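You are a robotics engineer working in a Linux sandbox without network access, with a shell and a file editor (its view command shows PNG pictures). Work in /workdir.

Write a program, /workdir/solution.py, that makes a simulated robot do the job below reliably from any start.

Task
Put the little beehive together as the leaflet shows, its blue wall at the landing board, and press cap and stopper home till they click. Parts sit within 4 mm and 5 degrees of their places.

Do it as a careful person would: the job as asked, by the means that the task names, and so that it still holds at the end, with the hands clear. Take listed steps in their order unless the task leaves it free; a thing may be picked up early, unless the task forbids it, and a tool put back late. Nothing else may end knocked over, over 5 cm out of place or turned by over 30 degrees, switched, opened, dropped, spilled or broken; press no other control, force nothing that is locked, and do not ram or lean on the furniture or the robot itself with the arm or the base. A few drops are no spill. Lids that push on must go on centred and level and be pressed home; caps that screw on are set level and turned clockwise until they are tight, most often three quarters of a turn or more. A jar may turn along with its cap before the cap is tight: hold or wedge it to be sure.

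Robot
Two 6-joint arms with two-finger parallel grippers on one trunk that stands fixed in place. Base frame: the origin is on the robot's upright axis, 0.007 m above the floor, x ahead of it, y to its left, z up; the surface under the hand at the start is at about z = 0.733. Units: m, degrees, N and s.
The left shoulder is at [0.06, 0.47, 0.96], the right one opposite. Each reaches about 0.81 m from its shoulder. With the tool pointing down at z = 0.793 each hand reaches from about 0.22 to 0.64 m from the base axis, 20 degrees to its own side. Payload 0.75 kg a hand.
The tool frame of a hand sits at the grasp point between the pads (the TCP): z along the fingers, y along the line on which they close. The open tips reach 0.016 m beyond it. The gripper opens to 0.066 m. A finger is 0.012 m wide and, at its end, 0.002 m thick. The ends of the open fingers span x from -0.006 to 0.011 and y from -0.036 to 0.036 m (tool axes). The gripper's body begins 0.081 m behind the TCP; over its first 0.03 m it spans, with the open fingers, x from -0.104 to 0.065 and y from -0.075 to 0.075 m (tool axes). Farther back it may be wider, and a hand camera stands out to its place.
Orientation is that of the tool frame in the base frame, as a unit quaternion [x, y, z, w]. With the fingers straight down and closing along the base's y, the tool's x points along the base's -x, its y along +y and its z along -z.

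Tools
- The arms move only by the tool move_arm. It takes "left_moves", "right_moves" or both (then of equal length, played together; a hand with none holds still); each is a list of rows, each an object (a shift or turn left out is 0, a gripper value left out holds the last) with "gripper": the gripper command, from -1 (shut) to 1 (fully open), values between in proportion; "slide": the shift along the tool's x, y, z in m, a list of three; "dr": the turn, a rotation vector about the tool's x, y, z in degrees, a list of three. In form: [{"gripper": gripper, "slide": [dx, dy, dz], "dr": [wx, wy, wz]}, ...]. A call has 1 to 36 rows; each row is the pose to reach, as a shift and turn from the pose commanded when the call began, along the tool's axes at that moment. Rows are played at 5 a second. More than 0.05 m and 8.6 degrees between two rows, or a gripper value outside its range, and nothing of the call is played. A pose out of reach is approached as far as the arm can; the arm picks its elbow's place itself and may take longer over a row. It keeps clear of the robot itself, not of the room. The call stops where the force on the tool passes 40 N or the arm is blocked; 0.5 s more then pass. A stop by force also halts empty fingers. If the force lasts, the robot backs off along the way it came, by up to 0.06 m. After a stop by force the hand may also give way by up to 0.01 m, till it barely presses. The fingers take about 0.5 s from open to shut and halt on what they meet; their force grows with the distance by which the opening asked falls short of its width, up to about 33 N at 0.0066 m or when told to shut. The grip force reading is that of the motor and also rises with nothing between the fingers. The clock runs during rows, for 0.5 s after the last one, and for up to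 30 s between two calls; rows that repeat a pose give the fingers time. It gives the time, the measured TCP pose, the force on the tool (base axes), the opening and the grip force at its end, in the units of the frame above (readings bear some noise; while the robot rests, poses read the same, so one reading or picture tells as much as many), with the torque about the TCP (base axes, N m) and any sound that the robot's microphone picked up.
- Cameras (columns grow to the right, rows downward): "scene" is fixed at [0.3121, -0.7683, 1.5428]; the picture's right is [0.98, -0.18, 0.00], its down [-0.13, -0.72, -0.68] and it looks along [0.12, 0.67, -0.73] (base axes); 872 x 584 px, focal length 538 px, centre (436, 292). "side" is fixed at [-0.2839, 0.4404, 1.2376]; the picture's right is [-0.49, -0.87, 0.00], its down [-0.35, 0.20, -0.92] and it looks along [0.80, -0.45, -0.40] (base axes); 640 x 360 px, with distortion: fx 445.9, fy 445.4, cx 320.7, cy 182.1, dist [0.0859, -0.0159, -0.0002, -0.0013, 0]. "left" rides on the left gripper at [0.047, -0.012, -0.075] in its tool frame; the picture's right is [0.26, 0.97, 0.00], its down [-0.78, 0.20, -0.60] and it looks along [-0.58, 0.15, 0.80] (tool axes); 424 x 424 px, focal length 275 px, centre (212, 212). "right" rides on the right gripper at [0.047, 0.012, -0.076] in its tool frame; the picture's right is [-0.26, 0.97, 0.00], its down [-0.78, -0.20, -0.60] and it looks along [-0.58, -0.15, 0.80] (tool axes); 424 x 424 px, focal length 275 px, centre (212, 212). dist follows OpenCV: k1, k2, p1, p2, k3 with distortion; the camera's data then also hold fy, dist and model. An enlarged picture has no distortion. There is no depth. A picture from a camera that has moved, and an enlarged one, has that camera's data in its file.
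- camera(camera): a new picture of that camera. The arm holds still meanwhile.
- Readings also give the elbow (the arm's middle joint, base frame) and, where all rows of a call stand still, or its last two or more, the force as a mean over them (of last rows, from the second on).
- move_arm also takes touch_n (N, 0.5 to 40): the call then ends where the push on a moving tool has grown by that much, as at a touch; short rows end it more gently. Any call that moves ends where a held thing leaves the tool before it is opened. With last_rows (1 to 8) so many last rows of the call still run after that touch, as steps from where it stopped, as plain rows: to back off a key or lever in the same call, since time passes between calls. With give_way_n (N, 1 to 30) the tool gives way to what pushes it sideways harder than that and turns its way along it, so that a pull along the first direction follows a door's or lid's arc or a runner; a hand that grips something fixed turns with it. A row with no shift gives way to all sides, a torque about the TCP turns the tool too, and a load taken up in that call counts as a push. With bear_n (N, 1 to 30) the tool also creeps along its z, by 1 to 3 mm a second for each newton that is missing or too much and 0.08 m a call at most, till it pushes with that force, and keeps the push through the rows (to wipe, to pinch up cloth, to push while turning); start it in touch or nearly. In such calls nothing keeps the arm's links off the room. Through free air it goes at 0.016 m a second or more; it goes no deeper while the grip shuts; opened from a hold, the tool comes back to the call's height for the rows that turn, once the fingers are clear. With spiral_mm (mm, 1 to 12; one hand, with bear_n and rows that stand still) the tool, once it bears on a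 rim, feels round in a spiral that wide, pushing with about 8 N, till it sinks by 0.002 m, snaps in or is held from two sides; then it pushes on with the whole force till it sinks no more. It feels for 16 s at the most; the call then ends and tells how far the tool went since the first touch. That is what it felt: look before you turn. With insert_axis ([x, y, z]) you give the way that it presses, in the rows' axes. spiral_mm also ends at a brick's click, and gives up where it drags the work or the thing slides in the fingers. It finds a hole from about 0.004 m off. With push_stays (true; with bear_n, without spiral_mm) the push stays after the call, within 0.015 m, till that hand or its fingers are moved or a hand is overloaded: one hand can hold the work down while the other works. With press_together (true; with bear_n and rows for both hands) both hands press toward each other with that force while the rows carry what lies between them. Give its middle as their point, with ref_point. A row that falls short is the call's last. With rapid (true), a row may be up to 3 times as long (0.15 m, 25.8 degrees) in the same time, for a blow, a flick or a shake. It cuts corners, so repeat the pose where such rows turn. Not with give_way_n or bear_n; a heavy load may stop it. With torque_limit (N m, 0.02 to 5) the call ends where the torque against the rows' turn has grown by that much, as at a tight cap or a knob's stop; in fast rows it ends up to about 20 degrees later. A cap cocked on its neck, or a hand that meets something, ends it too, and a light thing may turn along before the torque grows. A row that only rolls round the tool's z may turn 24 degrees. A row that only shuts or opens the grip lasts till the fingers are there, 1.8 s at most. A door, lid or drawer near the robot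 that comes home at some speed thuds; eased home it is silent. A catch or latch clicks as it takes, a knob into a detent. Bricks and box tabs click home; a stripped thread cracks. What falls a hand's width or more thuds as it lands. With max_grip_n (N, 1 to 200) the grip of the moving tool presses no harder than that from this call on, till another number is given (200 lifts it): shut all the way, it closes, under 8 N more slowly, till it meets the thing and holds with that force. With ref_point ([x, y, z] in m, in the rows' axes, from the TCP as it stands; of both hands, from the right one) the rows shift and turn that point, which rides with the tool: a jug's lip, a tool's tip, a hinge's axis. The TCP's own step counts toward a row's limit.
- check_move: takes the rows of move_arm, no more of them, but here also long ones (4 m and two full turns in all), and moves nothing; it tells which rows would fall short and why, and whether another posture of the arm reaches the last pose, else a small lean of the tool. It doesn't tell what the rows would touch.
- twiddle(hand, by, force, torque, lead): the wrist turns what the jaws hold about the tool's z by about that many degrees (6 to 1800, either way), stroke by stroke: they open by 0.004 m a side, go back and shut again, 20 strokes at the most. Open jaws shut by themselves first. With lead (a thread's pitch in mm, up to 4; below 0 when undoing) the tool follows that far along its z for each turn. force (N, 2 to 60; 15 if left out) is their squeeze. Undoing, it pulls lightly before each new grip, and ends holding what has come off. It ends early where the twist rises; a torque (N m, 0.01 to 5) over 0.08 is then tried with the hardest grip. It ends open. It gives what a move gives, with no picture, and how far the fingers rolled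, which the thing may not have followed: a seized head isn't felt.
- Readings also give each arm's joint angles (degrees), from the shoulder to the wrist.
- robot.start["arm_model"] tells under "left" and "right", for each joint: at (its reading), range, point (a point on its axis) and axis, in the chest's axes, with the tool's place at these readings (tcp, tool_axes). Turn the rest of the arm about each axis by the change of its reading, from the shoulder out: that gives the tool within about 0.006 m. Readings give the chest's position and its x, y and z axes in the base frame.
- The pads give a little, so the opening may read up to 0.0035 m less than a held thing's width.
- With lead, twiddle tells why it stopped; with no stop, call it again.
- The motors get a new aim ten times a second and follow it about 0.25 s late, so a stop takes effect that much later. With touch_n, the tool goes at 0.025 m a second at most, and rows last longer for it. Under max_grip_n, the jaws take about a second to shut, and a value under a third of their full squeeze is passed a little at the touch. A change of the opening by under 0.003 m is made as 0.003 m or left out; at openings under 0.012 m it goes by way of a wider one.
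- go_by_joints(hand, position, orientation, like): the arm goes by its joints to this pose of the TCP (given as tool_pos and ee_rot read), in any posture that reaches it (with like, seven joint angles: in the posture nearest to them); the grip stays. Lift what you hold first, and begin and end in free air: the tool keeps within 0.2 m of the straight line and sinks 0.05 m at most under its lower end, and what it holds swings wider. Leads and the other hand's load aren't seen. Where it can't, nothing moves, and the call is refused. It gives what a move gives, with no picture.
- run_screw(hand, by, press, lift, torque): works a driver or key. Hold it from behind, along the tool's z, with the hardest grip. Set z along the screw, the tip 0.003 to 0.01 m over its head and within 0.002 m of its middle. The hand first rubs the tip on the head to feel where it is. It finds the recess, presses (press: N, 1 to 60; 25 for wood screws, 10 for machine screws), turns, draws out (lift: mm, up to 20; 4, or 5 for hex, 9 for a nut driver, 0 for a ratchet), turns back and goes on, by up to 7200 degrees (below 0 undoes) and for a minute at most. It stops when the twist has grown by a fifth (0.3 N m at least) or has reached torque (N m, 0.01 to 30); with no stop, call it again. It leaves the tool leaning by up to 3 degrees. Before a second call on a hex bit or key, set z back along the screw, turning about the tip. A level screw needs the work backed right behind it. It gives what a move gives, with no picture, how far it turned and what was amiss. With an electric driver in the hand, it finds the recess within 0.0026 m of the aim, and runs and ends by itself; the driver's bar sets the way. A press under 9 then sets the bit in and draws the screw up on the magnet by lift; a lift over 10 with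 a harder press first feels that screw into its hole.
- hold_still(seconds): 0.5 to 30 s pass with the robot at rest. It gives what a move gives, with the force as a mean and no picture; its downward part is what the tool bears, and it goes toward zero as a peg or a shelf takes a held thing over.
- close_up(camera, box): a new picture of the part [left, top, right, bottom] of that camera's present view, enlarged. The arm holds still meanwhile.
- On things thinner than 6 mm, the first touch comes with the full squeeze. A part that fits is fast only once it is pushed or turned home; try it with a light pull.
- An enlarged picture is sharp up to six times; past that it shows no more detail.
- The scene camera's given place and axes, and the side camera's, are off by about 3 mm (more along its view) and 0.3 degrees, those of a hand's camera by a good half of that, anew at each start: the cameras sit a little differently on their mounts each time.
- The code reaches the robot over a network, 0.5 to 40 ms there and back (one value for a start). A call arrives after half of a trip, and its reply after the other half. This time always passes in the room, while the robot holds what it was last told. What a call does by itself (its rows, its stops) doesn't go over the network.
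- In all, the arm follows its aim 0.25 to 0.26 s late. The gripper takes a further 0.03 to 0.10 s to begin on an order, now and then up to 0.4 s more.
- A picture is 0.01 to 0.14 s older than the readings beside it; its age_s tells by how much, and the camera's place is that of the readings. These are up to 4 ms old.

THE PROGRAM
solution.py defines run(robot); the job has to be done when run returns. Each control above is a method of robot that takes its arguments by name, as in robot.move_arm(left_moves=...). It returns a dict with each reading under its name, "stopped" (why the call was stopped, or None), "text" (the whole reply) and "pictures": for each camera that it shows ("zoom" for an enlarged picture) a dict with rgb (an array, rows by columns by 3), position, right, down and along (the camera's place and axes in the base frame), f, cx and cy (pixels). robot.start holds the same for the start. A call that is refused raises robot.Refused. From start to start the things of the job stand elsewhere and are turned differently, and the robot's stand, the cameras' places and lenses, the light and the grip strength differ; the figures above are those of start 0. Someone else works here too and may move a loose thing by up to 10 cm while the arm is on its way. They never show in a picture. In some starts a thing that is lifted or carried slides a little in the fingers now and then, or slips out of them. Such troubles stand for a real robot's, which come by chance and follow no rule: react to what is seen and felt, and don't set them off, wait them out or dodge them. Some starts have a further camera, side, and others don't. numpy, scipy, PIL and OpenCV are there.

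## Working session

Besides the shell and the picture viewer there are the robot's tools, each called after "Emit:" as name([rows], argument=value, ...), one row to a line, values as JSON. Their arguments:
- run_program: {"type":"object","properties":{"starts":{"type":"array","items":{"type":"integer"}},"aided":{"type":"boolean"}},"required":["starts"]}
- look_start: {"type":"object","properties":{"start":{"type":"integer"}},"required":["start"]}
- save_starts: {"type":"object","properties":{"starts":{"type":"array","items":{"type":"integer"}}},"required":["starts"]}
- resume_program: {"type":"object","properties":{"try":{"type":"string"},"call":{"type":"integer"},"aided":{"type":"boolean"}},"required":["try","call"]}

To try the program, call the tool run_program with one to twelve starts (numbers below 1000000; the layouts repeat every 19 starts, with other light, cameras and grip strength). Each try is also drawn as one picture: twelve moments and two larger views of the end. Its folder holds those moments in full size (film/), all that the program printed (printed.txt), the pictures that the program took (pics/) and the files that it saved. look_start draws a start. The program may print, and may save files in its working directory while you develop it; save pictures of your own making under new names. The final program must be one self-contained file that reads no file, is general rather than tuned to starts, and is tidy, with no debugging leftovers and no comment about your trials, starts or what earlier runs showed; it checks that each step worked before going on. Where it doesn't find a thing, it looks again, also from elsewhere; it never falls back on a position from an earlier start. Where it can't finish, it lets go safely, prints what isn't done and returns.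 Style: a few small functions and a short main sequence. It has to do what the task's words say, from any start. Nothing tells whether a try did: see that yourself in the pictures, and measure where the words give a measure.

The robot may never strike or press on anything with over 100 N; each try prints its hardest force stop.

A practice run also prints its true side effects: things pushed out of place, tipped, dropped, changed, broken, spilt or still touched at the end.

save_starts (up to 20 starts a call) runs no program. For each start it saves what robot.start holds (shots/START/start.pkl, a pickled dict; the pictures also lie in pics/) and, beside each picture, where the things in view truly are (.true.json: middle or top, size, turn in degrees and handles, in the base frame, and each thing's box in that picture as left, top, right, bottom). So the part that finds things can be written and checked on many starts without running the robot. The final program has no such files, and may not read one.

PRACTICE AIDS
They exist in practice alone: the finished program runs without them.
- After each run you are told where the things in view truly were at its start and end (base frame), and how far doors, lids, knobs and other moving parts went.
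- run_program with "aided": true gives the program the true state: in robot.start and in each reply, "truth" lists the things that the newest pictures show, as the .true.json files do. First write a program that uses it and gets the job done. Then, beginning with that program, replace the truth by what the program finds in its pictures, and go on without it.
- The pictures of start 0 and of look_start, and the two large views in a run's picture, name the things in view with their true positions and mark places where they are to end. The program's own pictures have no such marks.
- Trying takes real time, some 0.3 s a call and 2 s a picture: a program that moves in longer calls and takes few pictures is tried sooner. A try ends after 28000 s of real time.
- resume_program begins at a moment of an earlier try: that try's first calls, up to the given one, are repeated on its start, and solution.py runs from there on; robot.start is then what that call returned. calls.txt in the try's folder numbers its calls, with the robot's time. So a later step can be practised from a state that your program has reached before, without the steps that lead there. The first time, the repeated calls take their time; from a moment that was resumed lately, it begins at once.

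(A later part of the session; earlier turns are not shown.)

```bash
cd /workdir && cat src/k_flat.py && cat exp/tip.py && cat exp/flat.py
```

```text
# ---------------------------------------------------------------- parts that the fingers cannot get round

def shifting_cost(bench, part, step):
    """The cost of shifting a part over the mat; infinite where something is in the way."""
    way, whole = np.array([part.T, *line(part.T, step @ part.T, 5, 5)]), part.shape.balls
    core = whole if part.name in HEFT else (whole + 3 * np.r_[part.shape.middle, 0]) / 4  # a light part finds its way round corners
    spares = [room(placed(way, balls), bench.resting(part), 5 * MM) / MM for balls in (whole, core)]
    rubbed, blocked = [spare[0] - spare.min() for spare in spares]
    free = blocked < 1 and bench.mat_room()[cells(apply(way[-1], part.shape.middle))] > 15
    return 10 * np.linalg.norm(step[:3, 3]) + rubbed / 4 if free else np.inf


def clearing_steps(bench, part):
    """The shifts over the mat after which a part is much easier to pick up, the best ones first."""
    steps = [shift(*turn("z", angle)[:3, 0] * length) for length in (25, 45, 70, 110) for angle in range(0, 360, 18)]
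    found = [(cost + later_pick_cost(bench, Body(part.name, part.shape, step @ part.T), bench.floor.T), step)
             for step in steps if np.isfinite(cost := shifting_cost(bench, part, step))]
    worth = least_pick_cost(bench, part) - PULL_COST / bench.urgency
    return [step for cost, step in sorted(found, key=first)[:10] if cost < worth]


def best_hand(bench, part, points, course):
    """The cost, the arm and the attitude that are best for shut fingers that pass some points, pointing about along a course."""
    attitudes = hand_attitudes(range(0, 51, 10), 20)
    tools = np.array([pose(point) @ attitudes @ shift(*-PINCH) for point in points])
    costs = np.array([tightness(bench, arm, part, tools, np.zeros(len(attitudes))) for arm in bench.arms])
    costs += 12 * (1 - attitudes[:, :3, 2] @ unit(course)) + bench.random.random(len(attitudes))
    return costs.min(), bench.arms[costs.min(1).argmin()], attitudes[costs.min(0).argmin(), :3, :3]


def look_after(bench, arm, part, guesses):
    """Takes the fingers off a part that they have shoved, and looks where it has got to."""
    part.T = guesses[0]
    arm.glide(shift(z=30) @ arm.T, 6)
    for _ in outlooks_on(bench, [part.middle]):
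        locate(bench, part, guesses)


def draw_along(bench, part, steps):
    """Presses on a flat part and draws it over the mat by the first of these steps that a hand can make; tells whether it did."""
    for step in steps:
        course = unit(step[:3, 3])
        rim = 1 / np.abs(course @ part.T[:3, :3] / (part.shape.high - part.shape.middle)).max()
        for aside in np.outer((max(part.shape.radius - 0.1, 0), 0.5 * rim, 0.85 * rim), course):
            top = top_of(part, aside)
            cost, arm, attitude = best_hand(bench, part, (top + 30 * MM * UP, top, apply(step, top)), -UP)
            if np.isfinite(cost):
                park(bench, bench.other(arm))
                touch_top(bench, arm, part, attitude, aside)
                arm.haul([step @ arm.T], traction(HEFT.get(part.name, 0)) * (0.3 * course - UP))
                turned = pivots(apply(arm.T, PINCH * MM), (0, -12, 12, -25, 25)) @ step @ part.T
                look_after(bench, arm, part, [*turned, *line(step @ part.T, part.T, 12, 5)])
                return True
    return False


def sides_of(shape):
    """Frames along the foot of a shape's four sides, each with its x pointing inward."""
    for side in ways(4, pose(shape.middle * [1, 1, 0])):
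        depth, width = np.abs((shape.high - shape.middle) @ side[:3, :2]) / MM
        yield from (side @ shift(-depth, along) for along in np.linspace(40 - width, width - 40, 5))


class Tipping:
    """How a plate that lies flat is pushed against the side of a heavy thing, and stood on its edge there."""

    def __init__(self, part, stop, side):
        self.part, self.stop, self.side, foot = part, stop, side, stop.T @ side
        squared = pose(rotation=max(QUARTER_TURNS, key=lambda R: np.vdot(foot[:3, :3] @ R, part.T[:3, :3])))
        length, _, thickness = np.abs(apply(squared, part.shape.high - part.shape.low)) / MM
        hinges = np.array([foot @ shift(x=-thickness * np.sin(degrees * DEG)) @ turn("y", degrees) for degrees in range(0, 91, 6)])
        self.poses = hinges @ shift(-length / 2, 0, thickness / 2) @ squared @ pose(-part.shape.middle)
        self.rims = hinges @ shift(-length - 2, 0, thickness / 2)  # where the finger tips are, pushing along x
        self.behind = apply(part.T @ inv(self.poses[0]) @ self.rims[0], (-12 * MM, 0, 0))
        self.skew = apart(part.T, self.poses[0])[1]
        missing = (apply(self.poses[0], part.shape.middle) - part.middle - (9 + 0.6 * self.skew) * MM * foot[:3, 0]) * [1, 1, 0]
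        self.far = np.linalg.norm(missing) > 22 * MM
        self.step = pose(missing * self.far)

    def hand(self, bench):
        start, tips = apply(self.step, self.behind), self.rims[::5, :3, 3]
        return best_hand(bench, self.part, [start + 30 * MM * UP, start, *tips, tips[-1] + 30 * MM * UP], 0.5 * self.rims[0, :3, 0] - UP)

    def cost(self, bench):
        cost = shifting_cost(bench, self.part, self.step) + self.far + (self.skew / 15) ** 2
        if room(placed(self.poses, self.part.shape.balls), [TRUNK, *bench.resting(self.part, self.stop)]).min() < 3 * MM or cost > 20:
            return np.inf
        return cost + self.hand(bench)[0] + later_pick_cost(bench, Body(self.part.name, self.part.shape, self.poses[-1]), bench.floor.T)


def stand_up(bench, part):
    """Takes the next step toward standing a plate on its edge: draws it near, squares it, or tips it up; tells whether it did."""
    plans = [Tipping(part, stop, side) for stop in bench.resting() if stop.name.endswith(("rack", "roof")) for side in sides_of(stop.shape)]
    cost, plan = min(((plan.cost(bench), plan) for plan in plans), key=first, default=(np.inf, None))
    if np.isinf(cost) or plan.far:
        return np.isfinite(cost) and draw_along(bench, part, [plan.step])
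    _, arm, attitude = plan.hand(bench)
    tool_at = lambda point: pose(point, attitude) @ shift(*-PINCH)
    park(bench, bench.other(arm))
    travel(bench, arm, tool_at(plan.behind + 25 * MM * UP), 0)
    confirm(bench, part, scale=2)
    plan = Tipping(part, plan.stop, plan.side)
    arm.glide(tool_at(plan.behind), 6, free=False)
    arm.settle(tool_at(plan.behind), [PINCH * MM], (3, 3, 1), 4, free=False)
    rims = plan.rims[:1] if plan.skew > 15 else plan.rims
    arm.haul([tool_at(tip) for tip in rims[:, :3, 3]], 3.5 * rims[:, :3, 0])
    look_after(bench, arm, part, [plan.poses[len(rims) - 1], plan.poses[0], part.T])
    log('   TIPPED', len(rims), plan.stop.name, offset(plan.poses[len(rims) - 1], part.T) * SC, 'lean', attitude[:, 2] @ rims[0, :3, :3], 'x', attitude[:, 0] @ rims[0, :3, :3])
    return True


def bring_part(bench, part):
    """Gets a part to where it can be picked up."""
    ground = part.base or part
    for _ in range(5):
        if ground not in bench.arms and ground.name in ("wall rack", "roof"):
            bring(bench, picking_goal(bench, ground, bench.floor.T))
        if part.base or least_pick_cost(bench, part) * bench.urgency < 8:
            break
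        flat_plate = part.name in ("end wall", "slab") and np.ptp(part.corners[:, 2]) < 22 * MM
        if not (stand_up(bench, part) if flat_plate else draw_along(bench, part, clearing_steps(bench, part))):
            break
import glob
def run(robot):
    bench=begin(robot,sorted(glob.glob('/workdir/runs/050_start0/snap*'))[2])
    part=[b for b in bench.named('end wall') if not b.base][0]; stop=bench.named('wall rack')[0]; arm=bench.arms[0]
    side=min(sides_of(stop.shape),key=lambda s:apart(Tipping(part,stop,s).poses[0],part.T)[0])
    ims=[]
    for name,lean,roll,gap,tip,F in (('back',20,90,0,(3,0,15),3.5),('pad',25,90,36,None,3.5),('-x',25,0,0,(1,0,15),3.5),('back',20,90,0,(3,0,15),7),('pad',40,90,36,None,7),('+x',20,180,0,(5,0,15),5)):
      try:
        plan=Tipping(part,stop,side)
        R=(plan.rims[0]@turn('y',180-lean)@turn('z',roll))[:3,:3]
        if roll==90 and not np.isfinite(strain(backward(arm.shoulder,pose(plan.behind,R)))): R=R@turn('z',180)[:3,:3]
        if tip is None: tip=(3,-np.sign(R[:,1]@plan.rims[0,:3,0])*(gap/2+1),15)
        tip=np.array(tip,float); at=lambda p:pose(p,R)@shift(*-tip)
        travel(bench,arm,at(plan.behind+.025*UP),gap); confirm(bench,part,scale=2); plan=Tipping(part,stop,side)
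        arm.glide(at(plan.behind),6,free=False); arm.settle(at(plan.behind),[tip*MM],(3,3,1),4,free=False)
        last=arm.T; row=[]
        for ks in ([0],[1],[2,3],[4,5,6],[7,8,9],[8,7,6,5,4,3,2,1,0]):
            Q=[]
            for k in ks:
                for T in line(last,at(plan.rims[k,:3,3]),4,3): q=arm.joints_for(T); Q.append(q+F*plan.rims[k,:3,0]@arm.lever(q)/STIFFNESS)
                last=T
            arm.follow(Q,free=False)
            z=bench.shoot(bench,around(plan.rims[2,:3,3],45)); h=bench.shoot(arm)
            row.append(np.vstack([cv2.resize(z.rgb[:,144:728],(260,260),interpolation=cv2.INTER_AREA),cv2.resize(h.rgb,(260,260),interpolation=cv2.INTER_AREA)]))
            t=[(x['tilt'],x['centre'][2]) for x in PX.camera(camera='scene')['truth'] if x['name']=='end wall']
            log('VAR',name,F,6*k,'tip off',(apply(arm.T,tip*MM)-plan.rims[k,:3,3])@plan.rims[k,:3,:3]*1e3,t)
        ims.append(np.hstack(row[:5])); arm.ease(); arm.glide(at(plan.behind+.025*UP)); locate(bench,part,[plan.poses[0]])
      except Trouble as e: log('VAR',name,e)
    pickle.dump(ims,open('ims.pkl','wb'))
_print=print
def print(*a): log('PRINT',*a); _print(str(a[0])[:90])
_wrap('touch_top',lambda b,a,p,t,*r:(p.name,t[:,2])); _wrap('recover',lambda b:())
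def grab(bench,part):
    if part not in bench.bodies: raise Trouble('lost')
    if part.base in bench.arms: return
    snap(bench,'GRAB'); bring_part(bench,part); confirm(bench,part,scale=3)
    picks={a:pick_costs(bench,a,part) for a in bench.arms}; arm=min(bench.arms,key=lambda a:picks[a][0].min()); c,l=picks[arm]
    if not np.isfinite(c.min()): raise Trouble('no grasp')
    park(bench,bench.other(arm)); take(bench,arm,part,c.argmin(),l[c.argmin()])
def tries(bench,f,*a):
    for k in range(4):
        try:
            if k: recover(bench)
            f(bench,*a); return True
        except (Trouble,bench.robot.Refused) as e: print(e)
def drop(bench,part,rng):
    arm=part.base; taken=np.any([footprint(b.shape,[b.T]) for b in bench.resting()],0); free=np.minimum(distances(taken),bench.mat_room()-10)
    P=GROUND[(free>45)&(GROUND[...,0]>.27)]; P=P[rng.permutation(len(P))[:3000]]
    S=np.array([pose(p)@bench.table.T@shift(z=60)@turn('z',rng.uniform(0,360))@turn('x',rng.uniform(20,35)) for p in P])
    tools=S@turn('y',180)@shift(z=-part.shape.radius*1400)
    q=backward(arm.shoulder,tools); c=strain(q)-np.minimum(free[cells(P)],80)/8+rng.random(len(P))*2; k=np.argsort(c)[:60]; k=k[clearance(bench,arm,q[k])>.015][0]
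    travel(bench,arm,tools[k]); arm.held=None; arm.grip(50); bench.lose(part); arm.glide(shift(z=30)@arm.T); park(bench,arm); take_stock(bench)
def run(robot):
    bench=begin(robot); survey(bench); rng=np.random.default_rng(int(abs(robot.start['left_tool_pos'][0])*1e4))
    part=min(bench.named(['end wall','end wall','slab'][rng.integers(3)]),key=lambda b:b.middle[0])
    try:
        for n in range(4):
            if not tries(bench,grab,part): break
            print('HELD %d %s'%(n,part.name))
            if n<3: drop(bench,part,rng)
    except Exception: log('CRASH',traceback.format_exc()); snap(bench,'crash'); raise
```

```bash
cd /workdir && diff -r old/src_ctx16b src | grep -v '^Only' | head -150; cat build.py; cat src/l_main.py
```

```text
diff -r old/src_ctx16b/e_arm.py src/e_arm.py
166,167c166,167
<     def haul(self, tools, force, lead=0):
<         """Goes through tool poses with the joints led so far that the finger tips push with a force, and eases off.
---
>     def haul(self, tools, forces, lead=0):
>         """Goes through tool poses with the joints led so far that the finger tips push with these forces, and eases off.
171,175c171,176
<         postures = [self.joints_for(T) for a, b in zip([self.T, *tools], tools) for T in line(a, b, 6, 3)]
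<         postures += postures[-1:] * max(5 - len(postures), 1)
<         self.follow([q + min((k + 1) / 4, 1) * (lead + force @ self.lever(q) / STIFFNESS) for k, q in enumerate(postures)], free=False)
<         log('   hauled', force, 'read', self.force, 'gap', self.gap, 'short', offset(self.T, tools[-1]) * SC)
<         short = postures[-1] - self.q
---
>         stretches = zip([self.T, *tools], tools, np.broadcast_to(forces, (len(tools), 3)))
>         rows = [(self.joints_for(T), force) for a, b, force in stretches for T in line(a, b, 6, 3)]
>         rows += rows[-1:] * max(5 - len(rows), 1)
>         self.follow([q + min((k + 1) / 4, 1) * (lead + force @ self.lever(q) / STIFFNESS) for k, (q, force) in enumerate(rows)], free=False)
>         log('   hauled', rows[-1][1], 'read', self.force, 'gap', self.gap, 'short', offset(self.T, tools[-1]) * SC)
>         short = rows[-1][0] - self.q
diff -r old/src_ctx16b/k_dragging.py src/k_dragging.py
464,515d463
< def clearing_steps(bench, part):
<     """The shifts over the mat after which a part is much easier to pick up, the best ones first."""
<     others, mat, found, whole = bench.resting(part), bench.mat_room(), [], part.shape.balls
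<     core = whole if part.name in HEFT else (whole + 3 * np.r_[part.shape.middle, 0]) / 4  # a light part finds its way round corners
<     for length, angle in itertools.product((25, 45, 70, 110), range(0, 360, 18)):
<         way = np.array([part.T, *line(part.T, shift(*turn("z", angle)[:3, 0] * length) @ part.T, 5, 5)])
<         rubbed, blocked = [spare[0] - spare.min() for spare in (room(placed(way, balls), others, 5 * MM) / MM for balls in (whole, core))]
<         if blocked < 1 and mat[cells(apply(way[-1], part.shape.middle))] > 15:
<             later = later_pick_cost(bench, Body(part.name, part.shape, way[-1]), bench.floor.T)
<             found.append((later + length / 100 + rubbed / 4, way[-1] @ inv(part.T)))
<     worth = least_pick_cost(bench, part) - PULL_COST / bench.urgency
<     return [step for cost, step in sorted(found, key=first)[:10] if cost < worth]
< 
< 
< def press_along(bench, arm, part, attitude, aside, step):
<     """Presses on a part beside its middle and draws it over the mat by a step; then looks where it has got to."""
<     park(bench, bench.other(arm))
<     touch_top(bench, arm, part, attitude, aside)
<     arm.haul([step @ arm.T], traction(HEFT.get(part.name, 0)) * (0.3 * unit(step[:3, 3]) - UP))
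<     guesses = [*(pivots(apply(arm.T, PINCH * MM), (0, -12, 12, -25, 25)) @ step @ part.T), *line(step @ part.T, part.T, 12, 5)]
<     part.T = guesses[0]
<     arm.glide(shift(z=30) @ arm.T)
<     for _ in outlooks_on(bench, [part.middle]):
<         locate(bench, part, guesses)
< 
< 
< def draw_clear(bench, part):
<     """Draws a flat part that the fingers cannot get round toward where they can; tells whether it did."""
<     hands = hand_attitudes(range(0, 51, 10), 20) @ shift(*-PINCH)
<     for step in clearing_steps(bench, part):
<         course = unit(step[:3, 3])
<         rim = 1 / np.abs(course @ part.T[:3, :3] / (part.shape.high - part.shape.middle)).max()
<         for aside in np.outer((max(part.shape.radius - 0.1, 0), 0.5 * rim, 0.85 * rim), course):
<             tools = pose(top_of(part, aside)) @ hands
<             costs = np.array([tightness(bench, arm, part, np.array([tools, step @ tools, shift(z=30) @ tools]), np.zeros(len(tools)))
<                               for arm in bench.arms]) + 5 * (1 + tools[:, 2, 2]) + bench.random.random(len(tools))
<             if np.isfinite(costs.min()):
<                 press_along(bench, bench.arms[costs.min(1).argmin()], part, tools[costs.min(0).argmin(), :3, :3], aside, step)
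<                 return True
<     return False
< 
< 
< def bring_part(bench, part):
<     """Gets a part to where it can be picked up."""
<     ground = part.base or part
<     for _ in range(5):
<         if ground not in bench.arms and ground.name in ("wall rack", "roof"):
<             bring(bench, picking_goal(bench, ground, bench.floor.T))
<         if part.base or least_pick_cost(bench, part) * bench.urgency < 8 or not draw_clear(bench, part):
<             break
< 
< 
"""plain: final build (log lines stripped); with extra files: dev build"""
import glob,sys,re
def source(extra=None,main=True):
    fs=[f for f in sorted(glob.glob('/workdir/src/*.py'))]
    return '\n\n'.join(open(f).read().rstrip('\n')+'\n' for f in fs+(extra or []))
if __name__=='__main__':
    s=source(sys.argv[1:])
    if not sys.argv[1:]: s=re.sub(r'(?m)^ +log\(.*\n','',s)
    open('/workdir/solution.py','w').write(s)
# ---------------------------------------------------------------- the job

def free_hand(bench, arm):
    """After a mishap: finds out whether a hand still has its part, and gets it clear of things."""
    part = arm.held
    if part:
        arm.grip(0)
        if arm.clicked:
            part.base = bench.floor
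        if arm.gap > 0.8 and part.base is arm:
            lift_clear(bench, arm, 96)
            return locate(bench, part, swings(arm, arm.hold))
        arm.held = None
        if part.base is arm:
            bench.lose(part)
    if arm.shut or clearance(bench, arm, backward(arm.shoulder, arm.T[None]))[0] < 15 * MM:
        let_go(bench, arm, part)
    if arm.T[2, 3] < bench.table.T[2, 3] + 0.18:
        lift_clear(bench, arm, 96)


def recover(bench):
    for arm in sorted(bench.arms, key=lambda arm: arm.held is not None):
        free_hand(bench, arm)
    take_stock(bench)


def persist(bench, step, *arguments):
    """Does a step, and after each mishap sorts things out and tries it again; tells whether it got done."""
    for attempt in range(12):
        bench.wary = attempt < 8
        try:
            if attempt:
                recover(bench)
            step(bench, *arguments)
            return True
        except (Trouble, bench.robot.Refused) as trouble:
            print(trouble)
    return False


def empty_hands(bench, wanted=None):
    """Puts down what the hands hold, but for the wanted part."""
    for arm in bench.arms:
        if arm.held not in (None, wanted) and not set_aside(bench, arm.held, footprint(HIVE, [bench.floor.T]), bench.floor.T):
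            raise Trouble(f"there is no room for the {arm.held.name}")


def fill(bench, place):
    """Gets a part of the right kind into a place of the hive."""
    spare = [part for part in bench.named(place.name) if all(part is not other.part for other in LEAFLET)]
    if not spare:
        raise Trouble(f"the {place.name} is not to be seen")
    place.base = bench.floor
    part = max(spare, key=lambda part: (part.base is place.base, part.base in bench.arms, not part.base, part.middle[0]))
    if not place.holds(part) or place.clicks and not any(arm.clicked for arm in bench.arms):
        empty_hands(bench, part)
        for body in bench.loose():
            face_arms(bench, body)
        bring_hive(bench, part, place)
        bring_part(bench, part)
        set_in(bench, fetch(bench, part, place), place)
    place.part, part.base, bench.urgency = part, place.base, 1
    for arm in bench.arms:
        arm.clicked = False


def stand_back(bench):
    for arm in bench.arms:
        park(bench, arm)


def run(robot):
    bench = Bench(robot)
    if persist(bench, survey):
        for place in LEAFLET:
            if not persist(bench, fill, place):
                break
    for step in (empty_hands, put_rack_back, stand_back):
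        persist(bench, step)
    missing = [place.name for place in LEAFLET if not place.part]
    print("Not fitted: " + ", ".join(missing) if missing else "The hive is put together.")
```

```bash
cd /workdir && cat src/b_parts.py && cat src/e_arm.py
```

```text
# ---------------------------------------------------------------- the parts (millimetres)

COLOURS = {  # brightness against the mat, log(red / green), log(blue / green), and their spreads
    "mat": (0.0, -0.10, -0.27, 0.5, 0.06, 0.08), "oak": (-0.1, 0.36, -0.54, 0.4, 0.08, 0.17),
    "pine": (0.3, 0.25, -0.42, 0.4, 0.07, 0.13), "blue": (-0.1, -0.23, 0.07, 0.4, 0.14, 0.11),
    "white": (0.4, 0.08, -0.13, 0.4, 0.07, 0.10), "brown": (-0.6, 0.32, -0.30, 0.35, 0.11, 0.12),
    "yellow": (0.0, 0.27, -1.15, 0.6, 0.14, 0.42), "green": (-0.1, -0.42, -0.42, 0.4, 0.18, 0.16),
    "red": (-0.3, 0.95, -0.18, 0.5, 0.40, 0.15), "pink": (0.1, 0.58, 0.11, 0.5, 0.20, 0.10),
    "zinc": (0.3, 0.03, -0.04, 0.45, 0.08, 0.12), "black": (-1.0, 0.09, -0.13, 0.5, 0.10, 0.19),
    "mesh": (-0.1, 0.08, -0.12, 0.8, 0.08, 0.10), "hole": (-0.9, 0.05, -0.35, 0.6, 0.16, 0.25),
    "bore": (-0.6, 0.62, 0.10, 0.5, 0.20, 0.10), "robot": (-0.7, 0.07, -0.10, 0.5, 0.08, 0.10),
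}
PAINTS, HUES = list(COLOURS), np.float32(list(COLOURS.values()))
SIGNS = list(itertools.product((-1, 1), (-1, 1)))


def floor_shape():
    solids = [box(115, 77, (16, 30), "oak"), box(50, (-104, -77), (22, 30), "oak")]
    solids += [box((80 * s, 110 * s), 77, (0, 16), "oak") for s in (-1, 1)]
    post = (((92.9, 115), (54.9, 77)), ((87, 115), (68.2, 77)), ((106.2, 115), (49, 77)), ((87, 95.8), (49, 57.8)))
    solids += [box(np.multiply(x, sx), np.multiply(y, sy), (30, 135), "oak", 1.5) for sx, sy in SIGNS for x, y in post]
    return Shape(solids)


def long_wall_shape(paint):
    """The notched ledge is on the +y side, the rails for a slide on the -y side."""
    solids = [box(92.5, 5, (0, 105), paint), box(86, (5, 13), (78.3, 86.8), "pine")]
    solids += [box((max(x - 7.5, -86), min(x + 7.5, 86)), (5, 13), (86.8, 93.6), "pine", 2)
               for x in 35 * (np.arange(6) - 2.5)]
    for s in (-1, 1):
        solids += [box((22.4 * s, 28.4 * s), (-13, -5), (1.1, 48.5), "zinc"),
                   box((17 * s, 28.4 * s), (-13, -9), (1.1, 48.5), "zinc")]
    return Shape(solids)


def frame_shape():
    bars = [box(7.9, (40 * s, 46 * s), (0, 76.4), "pine") for s in (-1, 1)]
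    return Shape([box(9.5, 56.5, (76.4, 85), "pine"), box(7.9, 46, (0, 6), "pine"), box(1.5, 40, (6, 76.4), "yellow"), *bars])


def feeder_shape():
    solids = [box(12, 46, (0, 3), "black")]
    for s in (-1, 1):
        solids += [box((9.5 * s, 12 * s), 46, (0, 85), "black"), box(12, (43 * s, 46 * s), (0, 85), "black"),
                   box(9.4, (46 * s, 56.5 * s), (76.4, 85), "black")]
    return Shape(solids)


def wall_rack_shape():
    """Only the nearest pocket is hollow, for a finger to go in."""
    wood = ((105.2, (-82.4, 65)), (105.2, (-103.4, -94)), ((55.3, 105.2), (-94, -82.4)), ((-105.2, -55.3), (-94, -82.4)))
    pockets = ((55.3, (-52.1, -40.5)), (93.3, 5.8), (29.2, (-13.8, 0)), (93.3, (44.3, 55.9)), (29.2, (36.3, 50)))
    return Shape([*(box(x, y, (0, 20), "brown") for x, y in wood), *(box(x, y, (19, 20.02), "hole") for x, y in pockets)])


def slide_shape(paint, *openings):
    return Shape([box(22, (-3, 0), (0, 80), paint), box(7.5, (-17.6, -3), (64, 79.7), paint),
                  *(box(x, (-3.02, 0.02), z, look) for x, z, look in openings)])


SHAPES = {
    "floor": floor_shape(),
    "blue wall": long_wall_shape("blue"),
    "white wall": long_wall_shape("white"),
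    "end wall": Shape([plate(54.5, 5, 105, "pine", 1.5)]),
    "yellow slide": slide_shape("yellow", *((12, (z, z + 4), "hole") for z in (4, 10, 16))),
    "green slide": slide_shape("green", (15, (11, 47), "mesh")),
    "feeder": feeder_shape(),
    "slab": Shape([plate(7.6, 39, 76, "white", 2)]),
    "frame": frame_shape(),
    "crown board": Shape([box(95, 48, (0, 4.7), "pine"), box(86, 57, (0, 4.7), "pine"),
                          box((13.2, 26.6), 25.7, (4.7, 22.7), "brown", 1),
                          disc(7, (4, 4.72), "mat", -17.5), disc(9.1, (4, 4.72), "mat", 70)]),
    "cage": Shape([disc(6.4, (0, 51.5), "yellow", taper=1.3), disc(13.1, (51.5, 62.3), "yellow"), disc(5.9, (62.3, 70), "yellow")]),
    "stopper": Shape([disc(8.8, (0, 4.7), "red", taper=1.1), disc(12.5, (4.7, 17.2), "red", bevel=1)]),
    "cap": Shape([disc(10.6, (0, 14), "pink", bevel=1), disc(6.6, (-0.02, 1), "bore")]),
    "roof": Shape([box(126, 88, (44.5, 47.5), "zinc"), box(123.3, 85.4, (0, 44.5), "blue"),
                   box(39.5, 7.6, (47.5, 67.3), "brown", 1)]),
    "wall rack": wall_rack_shape(),
    "holder": Shape([box(100, 24.5, (0, 25.5), "brown"), box((62.5, 77.5), 7.5, (20, 25.52), "hole"),
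                     *(box((x - 23, x + 23), (3.2, 7.8), (20, 25.52), "hole") for x in (-68, 2))]),
    "frame rack": Shape([box((-244.3, 18), 58, (0, 20), "brown")]),
}
STANDS = ("floor", "wall rack", "frame rack", "holder")
HIVE = Shape([box(115, 82, (0, 135), "oak")])
STOCK = {
    "wall rack": [("white wall", shift(0, 50.1, 6)), ("blue wall", shift(0, 0, 6)),
                  ("end wall", shift(0, -46.3, 6)), ("end wall", shift(0, -88.2, 6))],
    "frame rack": [("slab", shift(0, 0, 6)), *(("frame", shift(-93.1 - 44.1 * k, 0, 6)) for k in range(4))],
}
SLOTS = {  # where else parts may be stowed
    "frame rack": [("feeder", shift(-46, 0, 6))],
    "holder": [*(("cage", shift(x, 0, 6)) for x in (-70, 70)),
               *((name, shift(x, 0, 6) @ turn("z", yaw) @ shift(y=7))
                 for name in ("yellow slide", "green slide") for x in (-68, 0, 68) for yaw in (0, 180))],
}
LONG_WALL_PINCHES = [("y", 10, grid((-70, -35, 0, 35, 70), 0, 95) + grid((-78, 78), 0, (20, 60)))]
SLIDE_PINCHES = [("x", 15, grid(0, (-9, -12.5), 70)), ("x", 44, grid(0, -5.5, (45, 68)) + grid(0, -2.5, 74) + grid(0, -1.5, (12, 40))),
                 ("y", 3, grid((-15, 15), -1.5, (27, 54))), ("z", 15.7, grid(0, -9, 72))]
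PINCHES = {  # the axis along which the fingers close, the width between them (none to push) and the points between their tips
    "floor": [(axis, 28, grid((-101, 101), (-63, 63), 118)) for axis in "xy"],
    "wall rack": [("y", 9.4, grid((-40, 0, 40), -98.7, 11)),
                  ("round", 0, grid((-70, 0, 70), (-116, 78), 8) + grid((-118, 118), (-75, -19, 37), 8) + grid((-78, 78), (-75, 25), 25))],
    "blue wall": LONG_WALL_PINCHES, "white wall": LONG_WALL_PINCHES,
    "end wall": [("y", 10, grid((-40, -20, 0, 20, 40), 0, 90) + grid((-42, 42), 0, (24, 55, 72)))],
    "yellow slide": SLIDE_PINCHES, "green slide": SLIDE_PINCHES,
    "feeder": [("x", 24, grid(0, (-34, -17, 0, 17, 34), 78) + grid(0, (-34, 34), (14, 45)))],
    "slab": [("x", 15.2, grid(0, (-27, -13, 0, 13, 27), 67.5) + grid(0, (-27, 27), (12, 38)))],
    "frame": [("x", 19, grid(0, (-40, -20, 0, 20, 40), 74)), ("x", 15.8, grid(0, (-39, 39), (12, 45)))],
    "crown board": [("x", 13.4, grid(19.9, (-15, 0, 15), 12)), ("z", 4.7, grid((-60, -10), (-44, 44), 2.35))],
    "cage": [("round", 26.2, grid(0, 0, 57)), ("round", 12.8, grid(0, 0, 25))],
    "stopper": [("round", 25, grid(0, 0, 11))],
    "cap": [("round", 21.2, grid(0, 0, 7))],
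    "roof": [("y", 15.2, grid((-28, -14, 0, 14, 28), 0, 55))],
}
LEDGE_PINCHES = [("z", 8.5, grid((-35, 0, 35), 8, 82.5)), ("x", 56.8, grid(0, -8, 40))]
SHALLOW_PINCHES = {  # for parts that lie flat
    "blue wall": LEDGE_PINCHES, "white wall": LEDGE_PINCHES,
    "feeder": [("z", 8.6, grid((-2, 2), (-53, 53), 80.7)), ("y", 3, grid(0, (-44.5, 44.5), 80))],
    "frame": [("z", 8.6, grid((-4.5, 4.5), (-28, 0, 28), 80.7)), ("y", 6, grid((-4, 4), (-43, 43), (20, 50)))],
}
HEFT = {"floor": 4.5, "wall rack": 4, "blue wall": 1.2, "white wall": 1.2, "end wall": 0.7, "feeder": 0.7, "slab": 1.0,
        "frame": 0.5, "crown board": 0.7, "roof": 3.0}  # newtons; the other parts weigh next to nothing
# ---------------------------------------------------------------- one arm

class Friction:
    """A joint rests anywhere in a band about its command; this keeps track of the bands' middles and half widths."""

    HALF = np.array([0.1, 0.8, 0.3, 0.2, 0.2, 0.2]) * DEG
    DRIFT = np.array([[0.08, 0.2, 0.25, 0.15, 0.2, 0.1], [0.01, 0.07, 0.04, 0.02, 0.02, 0.02]]).T * DEG

    def __init__(self):
        self.bands = np.c_[np.zeros(6), self.HALF]
        self.covariance = np.eye(2) * np.c_[np.full(6, DEG), self.HALF / 2][:, None] ** 2

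    def lag(self, sense, torque):
        """How far the joints trail their commands, when they turn forward (1), back (-1) or are to rest (0).

        The shoulder's band sinks and widens with the torque on it.
        """
        sag = 0.157 * (torque - 4) - 0.069 * (torque - 7) * sense[1]
        return self.bands[:, 0] - sense * self.bands[:, 1] + np.eye(6)[1] * sag * DEG

    def learn(self, sense, miss, went):
        self.covariance += np.eye(2) * self.DRIFT[:, None] ** 2 * (0.02 + np.abs(went[:5]).max() / (30 * DEG))
        stuck = sense * went < 0.06 * DEG
        miss = np.clip(miss, -1.5 * DEG, 1.5 * DEG) - stuck * sense * self.HALF / 8
        for j in np.nonzero(sense)[0]:
            row = np.array([1, -sense[j]])
            gain = self.covariance[j] @ row / (row @ self.covariance[j] @ row + (0.08 * DEG) ** 2)
            self.bands[j] += gain * miss[j]
            self.covariance[j] -= np.outer(gain, row @ self.covariance[j]) * (not stuck[j])
        self.bands[:, 1] = np.clip(self.bands[:, 1], 0, 2.5 * self.HALF)


def last_command(poses, text):
    """Where the command has got to on its way through some poses, by what the robot tells of a row that fell short."""
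    if not (short := re.search(r"\(row (\d+):.*?short by ([\d.]+) m and ([\d.]+) degrees", text)):
        return poses[-1]
    goal, before, missing = poses[int(short[1])], poses[int(short[1]) - 1], np.array([float(short[2]) / MM, float(short[3])])
    return min(line(goal, before, 0.5, 0.1), key=lambda T: np.abs(missing - apart(T, goal)).sum())


class Arm:
    """Moves one hand to true poses, allowing for joint friction and for the errors of the readings."""

    LOCAL = np.r_[[0.6 * MM] * 3, [0.2 * DEG] * 3] ** 2
    PRIOR = np.r_[np.array([0.5, 0.8, 0.8, 1.5, 1.5, 1.2, 0.4, 0.4, 0.4, 0.4, 0.7, 0.3, 0.3, 0.3, 0.15, 0.15]) * DEG,
                  [8 * MM] * 3, [0.6 * MM] * 3] ** 2

    def __init__(self, robot, side):
        start = robot.start
        self.robot, self.side = robot, side
        self.origin = start["chest position"] + np.array(start["arm_model"][side]["point"][1]) @ start["chest axes"]
        self.errors, self.covariance = np.zeros(28), np.diag(np.r_[self.LOCAL, self.PRIOR])
        self.friction, self.short = Friction(), np.zeros(6)  # by how much the joints last fell short while in touch
        self.held, self.hold = None, None  # the part in the hand, and the tool's pose in that part's frame
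        self.clicked = self.thudded = self.shut = False
        self.note(start)
        self.aim = self.read
        view = View(start["pictures"][side])
        fit([view], [Body("fingers", OPEN_FINGERS, self.read)], [Play([view], spread(2, 0.2))], limits=(18, 9, 4), spacing=3)
        self.view, self.mount = view, inv(self.read) @ view.T

    @property
    def shoulder(self):
        return self.origin + self.errors[22:25]

    @property
    def load(self):
        return HEFT.get(self.held.name, 0) if self.held else 0

    @property
    def lens(self):
        self.view.T = self.T @ self.mount
        return self.view

    def note(self, reply):
        self.read = pose(reply[self.side + "_tool_pos"], Rotation.from_quat(reply[self.side + "_ee_rot"]).as_matrix())
        self.q = backward(self.origin, self.read)
        self.gap = reply[self.side + "_finger_gap"] / MM
        self.force = np.array(reply[self.side + "_wrist_force"])
        self.T, self.moved = nudged(self.read, self.effects(self.q) @ self.errors), True
        if self.held:
            self.held.T = self.T @ inv(self.hold)

    def listen(self, reply):
        self.clicked |= "snap" in reply["text"] or "click" in reply["text"]
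        self.thudded |= "thud" in reply["text"]

    def effects(self, q):
        """How each kind of error moves the tool: a local one, joint zeros and gains, base and tool."""
        T, J = forward(self.shoulder, q)[0], jacobian(self.shoulder, q)
        lean = np.vstack([np.cross(np.eye(3), T[:3, 3] - self.shoulder).T, np.eye(3)])
        tool = np.kron(np.eye(2), T[:3, :3])
        return np.hstack([np.eye(6), J, J * (q - [0, 0.5, 1.2, 0, 1.2, 0]), lean[:, :2], tool[:, 3:5],
                          np.eye(6)[:, :3], tool[:, :3]])

    def play(self, riders):
        """The play of the hand's pose, for the views and bodies that ride on it."""
        self.covariance[:6, :6] += np.diag(self.LOCAL) / 2
        A = self.effects(self.q)
        return Play(riders, np.linalg.cholesky(A @ self.covariance @ A.T), self.T[:3, 3])

    def learn(self, play):
        """Takes in where the pictures have put that play."""
        A, before = self.effects(self.q), play.basis @ play.basis.T
        gain = self.covariance @ A.T @ inv(before)
        self.errors += gain @ (offset(self.read, nudged(self.T, play.basis @ play.amount)) - A @ self.errors)
        self.covariance -= gain @ (before - play.doubt) @ gain.T
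        self.T, self.moved = nudged(self.read, A @ self.errors), False

    def joints_for(self, T):
        """The joint readings at which the hand truly has this pose."""
        q = backward(self.shoulder, T)
        for _ in range(2):
            q = backward(self.origin, nudged(T, -self.effects(q) @ self.errors))
        return q

    def send(self, aims, gap=None):
        """Plays commanded poses and sets the finger gap near their end."""
        for done in range(0, len(aims), 36):
            chunk = np.array(aims[done:done + 36])
            rows = [{"slide": D[:3, 3].tolist(), "dr": (rotvec(D[:3, :3]) / DEG).tolist()} for D in inv(self.aim) @ chunk]
            if gap is not None and done + 36 >= len(aims):
                rows[-3:][0]["gripper"] = float(np.clip(gap / 33 - 1, -1, 1))
                self.shut = gap == 0
            reply = self.robot.move_arm(**{self.side + "_moves": rows})
            self.note(reply)
            self.listen(reply)
            self.aim = self.read if reply["stopped"] else last_command([self.aim, *chunk], reply["text"])
            if reply["stopped"] or np.greater(apart(self.aim, chunk[-1]), (8, 2)).any():
                raise Trouble(reply["stopped"] or f"the {self.side} hand falls short")

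    def follow(self, postures, gap=None, free=True):
        """Goes through joint postures, each joint led by the lag that its friction causes."""
        before, mark, sense, aims, ordered = self.q, self.q, np.zeros(6), [self.aim], backward(self.origin, self.aim)
        for q in postures:
            moves = np.abs(q - mark) > 0.01 * DEG
            sense, mark = np.where(moves, np.sign(q - mark), sense), np.where(moves, q, mark)
            lag = self.friction.lag(sense, shoulder_torque(self.origin, q, self.load))
            last, ordered = ordered, np.clip(q - lag, LIMITS[0] + DEG, LIMITS[1])
            rows = int(abs(np.log(ordered[2] / last[2])) / 0.08) + 1  # a stretched elbow that bends fast reads as a blow
            for T in forward(self.origin, np.linspace(last, ordered, rows + 1)[1:])[0]:
                aims += line(aims[-1], T, 48, 8.3)
        if apart(*aims[-2:])[0] < 2:  # the motors pass over so small a step unless the hand rolls as well
            aims.insert(-1, aims[-1] @ turn("z", -0.55 * (sense[5] or 1)))
        self.send(aims[1:], gap)
        keep = np.exp(-np.abs(self.q - before).max() / (40 * DEG))
        self.errors[:6] *= keep
        self.covariance[:6] *= keep
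        self.covariance[:, :6] *= keep
        self.covariance[:6, :6] += np.diag(self.LOCAL) * (1 - keep ** 2)
        self.short = np.clip(postures[-1] - self.q, -DEG, DEG) * (not free)
        if free and np.linalg.norm(self.force) > 20 and apart(self.read, forward(self.origin, postures[-1])[0])[0] > 20:
            raise Trouble(f"the {self.side} hand has met something")
        if free:
            self.friction.learn(sense, self.q - ordered - lag, self.q - before)

    def glide(self, T, step=15, gap=None, free=True):
        """Moves in a straight line, by so many millimetres a row."""
        self.follow([self.joints_for(P) for P in line(self.T, T, step, 5)], gap, free)

    def lever(self, q):
        """How the finger tips move with each joint."""
        J = jacobian(self.shoulder, q)
        return J[:3] + np.cross(J[3:].T, forward(self.shoulder, q)[0][:3, :3] @ PINCH * MM).T

    def haul(self, tools, forces, lead=0):
        """Goes through tool poses with the joints led so far that the finger tips push with these forces, and eases off.

        Gives by how much the joints still fell short.
        """
        stretches = zip([self.T, *tools], tools, np.broadcast_to(forces, (len(tools), 3)))
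        rows = [(self.joints_for(T), force) for a, b, force in stretches for T in line(a, b, 6, 3)]
        rows += rows[-1:] * max(5 - len(rows), 1)
        self.follow([q + min((k + 1) / 4, 1) * (lead + force @ self.lever(q) / STIFFNESS) for k, (q, force) in enumerate(rows)], free=False)
        log('   hauled', rows[-1][1], 'read', self.force, 'gap', self.gap, 'short', offset(self.T, tools[-1]) * SC)
        short = rows[-1][0] - self.q
        self.ease()
        return short

    def ease(self):
        """Stops pressing on what the hand touches."""
        self.follow([self.q], free=False)

    def settle(self, T, points, slack, tries=12, free=True):
        """Creeps up on a pose till these points of the tool frame lie within the slack (mm, base axes)."""
        slack, goal = np.broadcast_to(slack, 3) * MM, apply(T, points)
        for attempt in range(tries + 1):
            now = apply(self.T, points)
            miss = (goal - now) / slack
            if np.linalg.norm(miss, axis=1).max() < 1 + 0.08 * attempt or attempt == tries:
                break
            J = jacobian(self.shoulder, self.q)
            rows = np.vstack([(J[:3] + np.cross(J[3:].T, p - self.T[:3, 3]).T) / slack[:, None] for p in now])
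            rows = np.vstack([rows / np.sqrt(len(now)), J[3:] / (0.6 * DEG)])
            want = np.r_[miss.ravel() / np.sqrt(len(now)), offset(self.T, T)[3:] / (0.6 * DEG)]
            self.follow([self.q + self.short + self.fewest_joints(rows, want)], free=free)
        return np.linalg.norm(miss, axis=1).max()

    def fewest_joints(self, rows, want):
        """The joint step that best meets rows @ step = want, given that each joint that moves scatters."""
        best, scatter = (np.inf, None), (rows ** 2).sum(0) * (0.05 * DEG) ** 2
        for used in map(np.array, list(itertools.product((False, True), repeat=6))[1:]):
            A, step = rows[:, used], np.zeros(6)
            step[used] = np.linalg.solve(A.T @ A + np.eye(used.sum()) / (6 * DEG) ** 2, A.T @ want)
            cost = ((rows @ step - want) ** 2).sum() + scatter[used].sum()
            best = min(best, (cost, step), key=first)
        return best[1]

    def grip(self, gap):
        self.send([self.aim] * 2, gap)

    def bodies(self):
        """The arm as solids that hide things from the cameras."""
        _, elbow, wrist = forward(self.shoulder, self.q)
        waist = about("z", self.q[0])
        return [*(Body("finger", FINGERS[s], self.T @ shift(y=s * self.gap / 2)) for s in (-1, 1)),
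                Body("palm", PALM, self.T),
                Body("forearm", LINK, pose(elbow, waist @ about("y", self.q[1] + self.q[2]))),
                Body("upper arm", LINK, pose(self.shoulder, waist @ about("y", self.q[1] + CRANK)))]

    def balls(self, postures=None, gap=None):
        """Balls that cover the arm and its load."""
        hand = hand_balls(self.gap if gap is None else gap)
        if self.held:
            hand = np.vstack([hand, placed(inv(self.hold), self.held.shape.balls)])
        return arm_balls(self.shoulder, backward(self.shoulder, self.T[None]) if postures is None else postures, hand)
```

```bash
cd /workdir && cat exp/devkit.py | cut -c1-220 && cat exp/go.py | cut -c1-220
```

```text
import pickle,time,os,sys,traceback
np.set_printoptions(precision=1,suppress=True,linewidth=220)
SC=np.array([1e3]*3+[1/DEG]*3)
_T0=time.time()
def log(*a):
    with open('log.txt','a') as f: __import__('builtins').print(f'[{PX.n if PX else 0} {time.time()-_T0:.0f}]',*a,file=f)
PX=None
class Proxy:
    def __init__(s,r,n=0): s.r=r; s.start=r.start; s.Refused=r.Refused; s.n=n; s.last=r.start
    def __getattr__(s,k):
        if k.startswith('__'): raise AttributeError(k)
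        def f(**kw):
            s.n+=1; o=getattr(s.r,k)(**kw)
            if 'clock' in o: s.last=o
            extra=[l for l in o['text'].split('\n') if l and 'joints allow' not in l and not l.startswith(('clock','left_','right_','chest','stops so far'))]
            if extra and (k not in('camera','close_up') or 'heard' in o['text']): log(k,extra)
            return o
        return f
NAMES={'hive floor':'floor','blue front wall':'blue wall','white back wall':'white wall','end wall':'end wall','yellow entrance slide':'yellow slide','green vent slide':'green slide','comb frame':'frame','black feeder':'
def from_truth(bench,TT):
    B=[]
    for t in TT:
        n=NAMES[t['name']]; S=SHAPES[n]
        B.append(Body(n,S,pose(t['centre'])@turn('z',t['yaw'])@turn('x',-90 if t['tilt']==90 else t['tilt'])@pose(-S.middle)))
    g=lambda n:[b for b in B if b.name==n][0]
    wr=Body('wall rack',SHAPES['wall rack'],g('blue wall').T@shift(z=-6)); fr=Body('frame rack',SHAPES['frame rack'],g('slab').T@shift(z=-6))
    bench.table.T=shift(z=g('floor').T[2,3]/MM)
    for b in B:
        if 'wall' in b.name: b.base=wr
        if b.name in('frame','slab','feeder') and b.T[2,3]>bench.table.T[2,3]+0.003: b.base=fr
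    bench.bodies=B+[wr,fr]
def overlay(view,bodies,others=(),k=1,spacing=4):
    im=cv2.resize(view.rgb,None,fx=k,fy=k,interpolation=cv2.INTER_CUBIC)
    px=visible_edges(view,bodies,others,spacing)[1]
    for p in (px+0.5)*k-0.5: cv2.circle(im,(int(p[0]*16),int(p[1]*16)),8,(255,0,255),-1,cv2.LINE_AA,4)
    return im
_shoot,_look=Bench.shoot,Bench.look
SHOTS=[]
def shoot_(s,*a,**k):
    v=_shoot(s,*a,**k); SHOTS.append(v); return v
def slim(v): return dict(rgb=cv2.imencode('.png',v.rgb)[1],T=v.T,f=v.f,c=v.centre,cast=v.cast)
def look_(s,part,*a,**k):
    SHOTS.clear(); b4={o:o.T for o in s.arms}; P={b:b.T for b in s.bodies}; t=time.process_time()
    sup=_look(s,part,*a,**k)
    log('look',part.name,'%.2f/%d'%sup[part],'moved',offset(P[part],part.T)*SC,*[f'{o.side} {offset(b4[o],o.T)*SC}' for o in s.arms if np.abs(offset(b4[o],o.T)*SC).max()>0.5],len(SHOTS),'views','all %.2f'%(sum(a*n for a,
    rb=[b for arm in s.arms for b in arm.bodies()]
    pickle.dump(dict(views=[slim(v) for v in SHOTS],bodies=[(b.name,b.T,P[b]) for b in s.bodies],part=s.bodies.index(part),robot=[(b.name,b.T) for b in rb],truth=PX.last.get('truth')),open(f'look{PX.n:04d}.pkl','wb'))
    return sup
Bench.shoot,Bench.look=shoot_,look_
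_settle=Arm.settle
def settle_(s,T,*a,**k):
    n=PX.n; r=_settle(s,T,*a,**k); log('settle',s.side,PX.n-n,'calls miss %.2f'%r,offset(s.T,T)*SC); return r
Arm.settle=settle_
class _P(pickle.Pickler):
    def persistent_id(s,o):
        if isinstance(o,Proxy): return 'robot'
        if isinstance(o,Shape): return next((k for k,v in {**SHAPES,'TABLE':TABLE}.items() if v is o))
        if isinstance(o,type) and globals().get(o.__name__) is o: return 'class '+o.__name__
class _U(pickle.Unpickler):
    def persistent_load(s,k): return PX if k=='robot' else globals()[k[6:]] if k.startswith('class ') else {**SHAPES,'TABLE':TABLE}[k]
def snap(bench,tag=''):
    log('SNAP',tag,'call',PX.n,'clock',PX.last['clock']); _P(open(f'snap{PX.n:04d}.pkl','wb')).dump((PX.n,bench,[(p.base,p.part) for p in LEAFLET]))
def begin(robot,resume=None):
    global PX
    PX=Proxy(robot)
    if resume:
        PX.n,bench,L=_U(open(resume,'rb')).load()
        for p,l in zip(LEAFLET,L): p.base,p.part=l
        return bench
    return Bench(PX)
def state(arm,tag,T=None): log(tag,arm.side,'gap %.1f'%arm.gap,'F',arm.force,'grip',PX.last[arm.side+'_grasp_force'],'' if T is None else offset(arm.T,T)*SC)
_find=Search.go_on
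def find(s,owner,view):
    t=time.process_time(); m=_find(s,owner,view); b=s.body
    log('find',b.name,owner.side,m,'%.2f'%s.merit,b.middle*1e3,'%.0f'%heading(b.T),'tilt %.0f'%(np.arccos(np.clip(b.T[2,2],-1,1))/DEG),'cpu %.1f'%(time.process_time()-t)); return m
Search.go_on=find
_glance=Bench.glance
def dump(s,P=None,part=0):
    rb=[b for arm in s.arms for b in arm.bodies()]
    pickle.dump(dict(views=[slim(v) for v in SHOTS],bodies=[(b.name,b.T,(P or {}).get(b,b.T)) for b in s.bodies],part=part,robot=[(b.name,b.T) for b in rb],truth=PX.last.get('truth')),open(f'look{PX.n:04d}.pkl','wb'))
def glance_(s,o):
    SHOTS.clear(); b4=getattr(o,'T',None); v=_glance(s,o)
    log('glance',o.side,'' if b4 is None else offset(b4,o.T)*SC); dump(s); return v
Bench.glance=glance_
def _wrap(name,fmt):
    f=globals()[name]
    def g(*a,**k):
        log(name.upper(),*fmt(*a,**k)); return f(*a,**k)
    globals()[name]=g
def _gd(G): return f'at {apply(G,PINCH*MM)*1e3} z {G[:3,2]} y {G[:3,1]}'
_wrap('pinch',lambda b,arm,part,k,lean=0:(arm.side,part.name,'lean %d'%lean,_gd(G:=grasps_of(part.name).askew(lean)[k]),grasps_of(part.name).spans(lean)[k],'q',backward(arm.shoulder,part.T@G)/DEG))
_wrap('seize',lambda arm,part,at:(arm.side,'gap %.1f'%arm.gap))
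_wrap('set_in',lambda b,arm,pl:(arm.side,pl.name,_gd(arm.hold)))
def lay_truth(bench):
    from_truth(bench,PX.start['truth']); F=pickle.load(open('/workdir/v/floors.pkl','rb')); n=min(F,key=lambda k:np.linalg.norm(F[k]-bench.named('floor')[0].middle))
    for k,T in pickle.load(open('/workdir/v/lay.pkl','rb'))[n].items(): bench.bodies.append(Body(k,SHAPES[k],T))
_follow=Arm.follow
def follow_(s,postures,gap=None,free=True):
    d=dict(side=s.side,q0=s.q.copy(),aim0=s.aim,postures=np.array(postures),bands=s.friction.bands.copy(),free=free,held=s.held and s.held.name,sh=s.shoulder)
    r=_follow(s,postures,gap,free)
    d.update(n=PX.n,q1=s.q.copy(),aim=s.aim,ja=PX.last.get(s.side+'_joint angles'),F=s.force)
    with open('follow.pkl','ab') as f: pickle.dump(d,f)
    return r
Arm.follow=follow_
RES=None
UPTO=17
_run,_Bench,_fill,_survey=run,Bench,fill,survey
_wrap('set_aside',lambda b,p,*s:(p.name,)); _wrap('recover',lambda b:()); _wrap('touch_top',lambda b,a,p,t,*r:(p.name,t[:,2]))
_print=print
def print(*a): log('PRINT',*a); _print(str(a[0])[:90])
def fill(bench,place):
    if place.part: return
    snap(bench,f'FILL {LEAFLET.index(place)} {place.name}'); _fill(bench,place)
def run(robot):
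    bench=begin(robot,RES)
    try:
        if RES or persist(bench,survey):
            for place in LEAFLET[:UPTO]:
                if not persist(bench,fill,place): break
        snap(bench,'TIDY')
        for step in (empty_hands,put_rack_back,stand_back): persist(bench,step)
        snap(bench,'END')
        print('missing %s'%[p.name for p in LEAFLET if not p.part][:3])
    except Exception: log('CRASH',traceback.format_exc()); snap(bench,'crash'); raise
```

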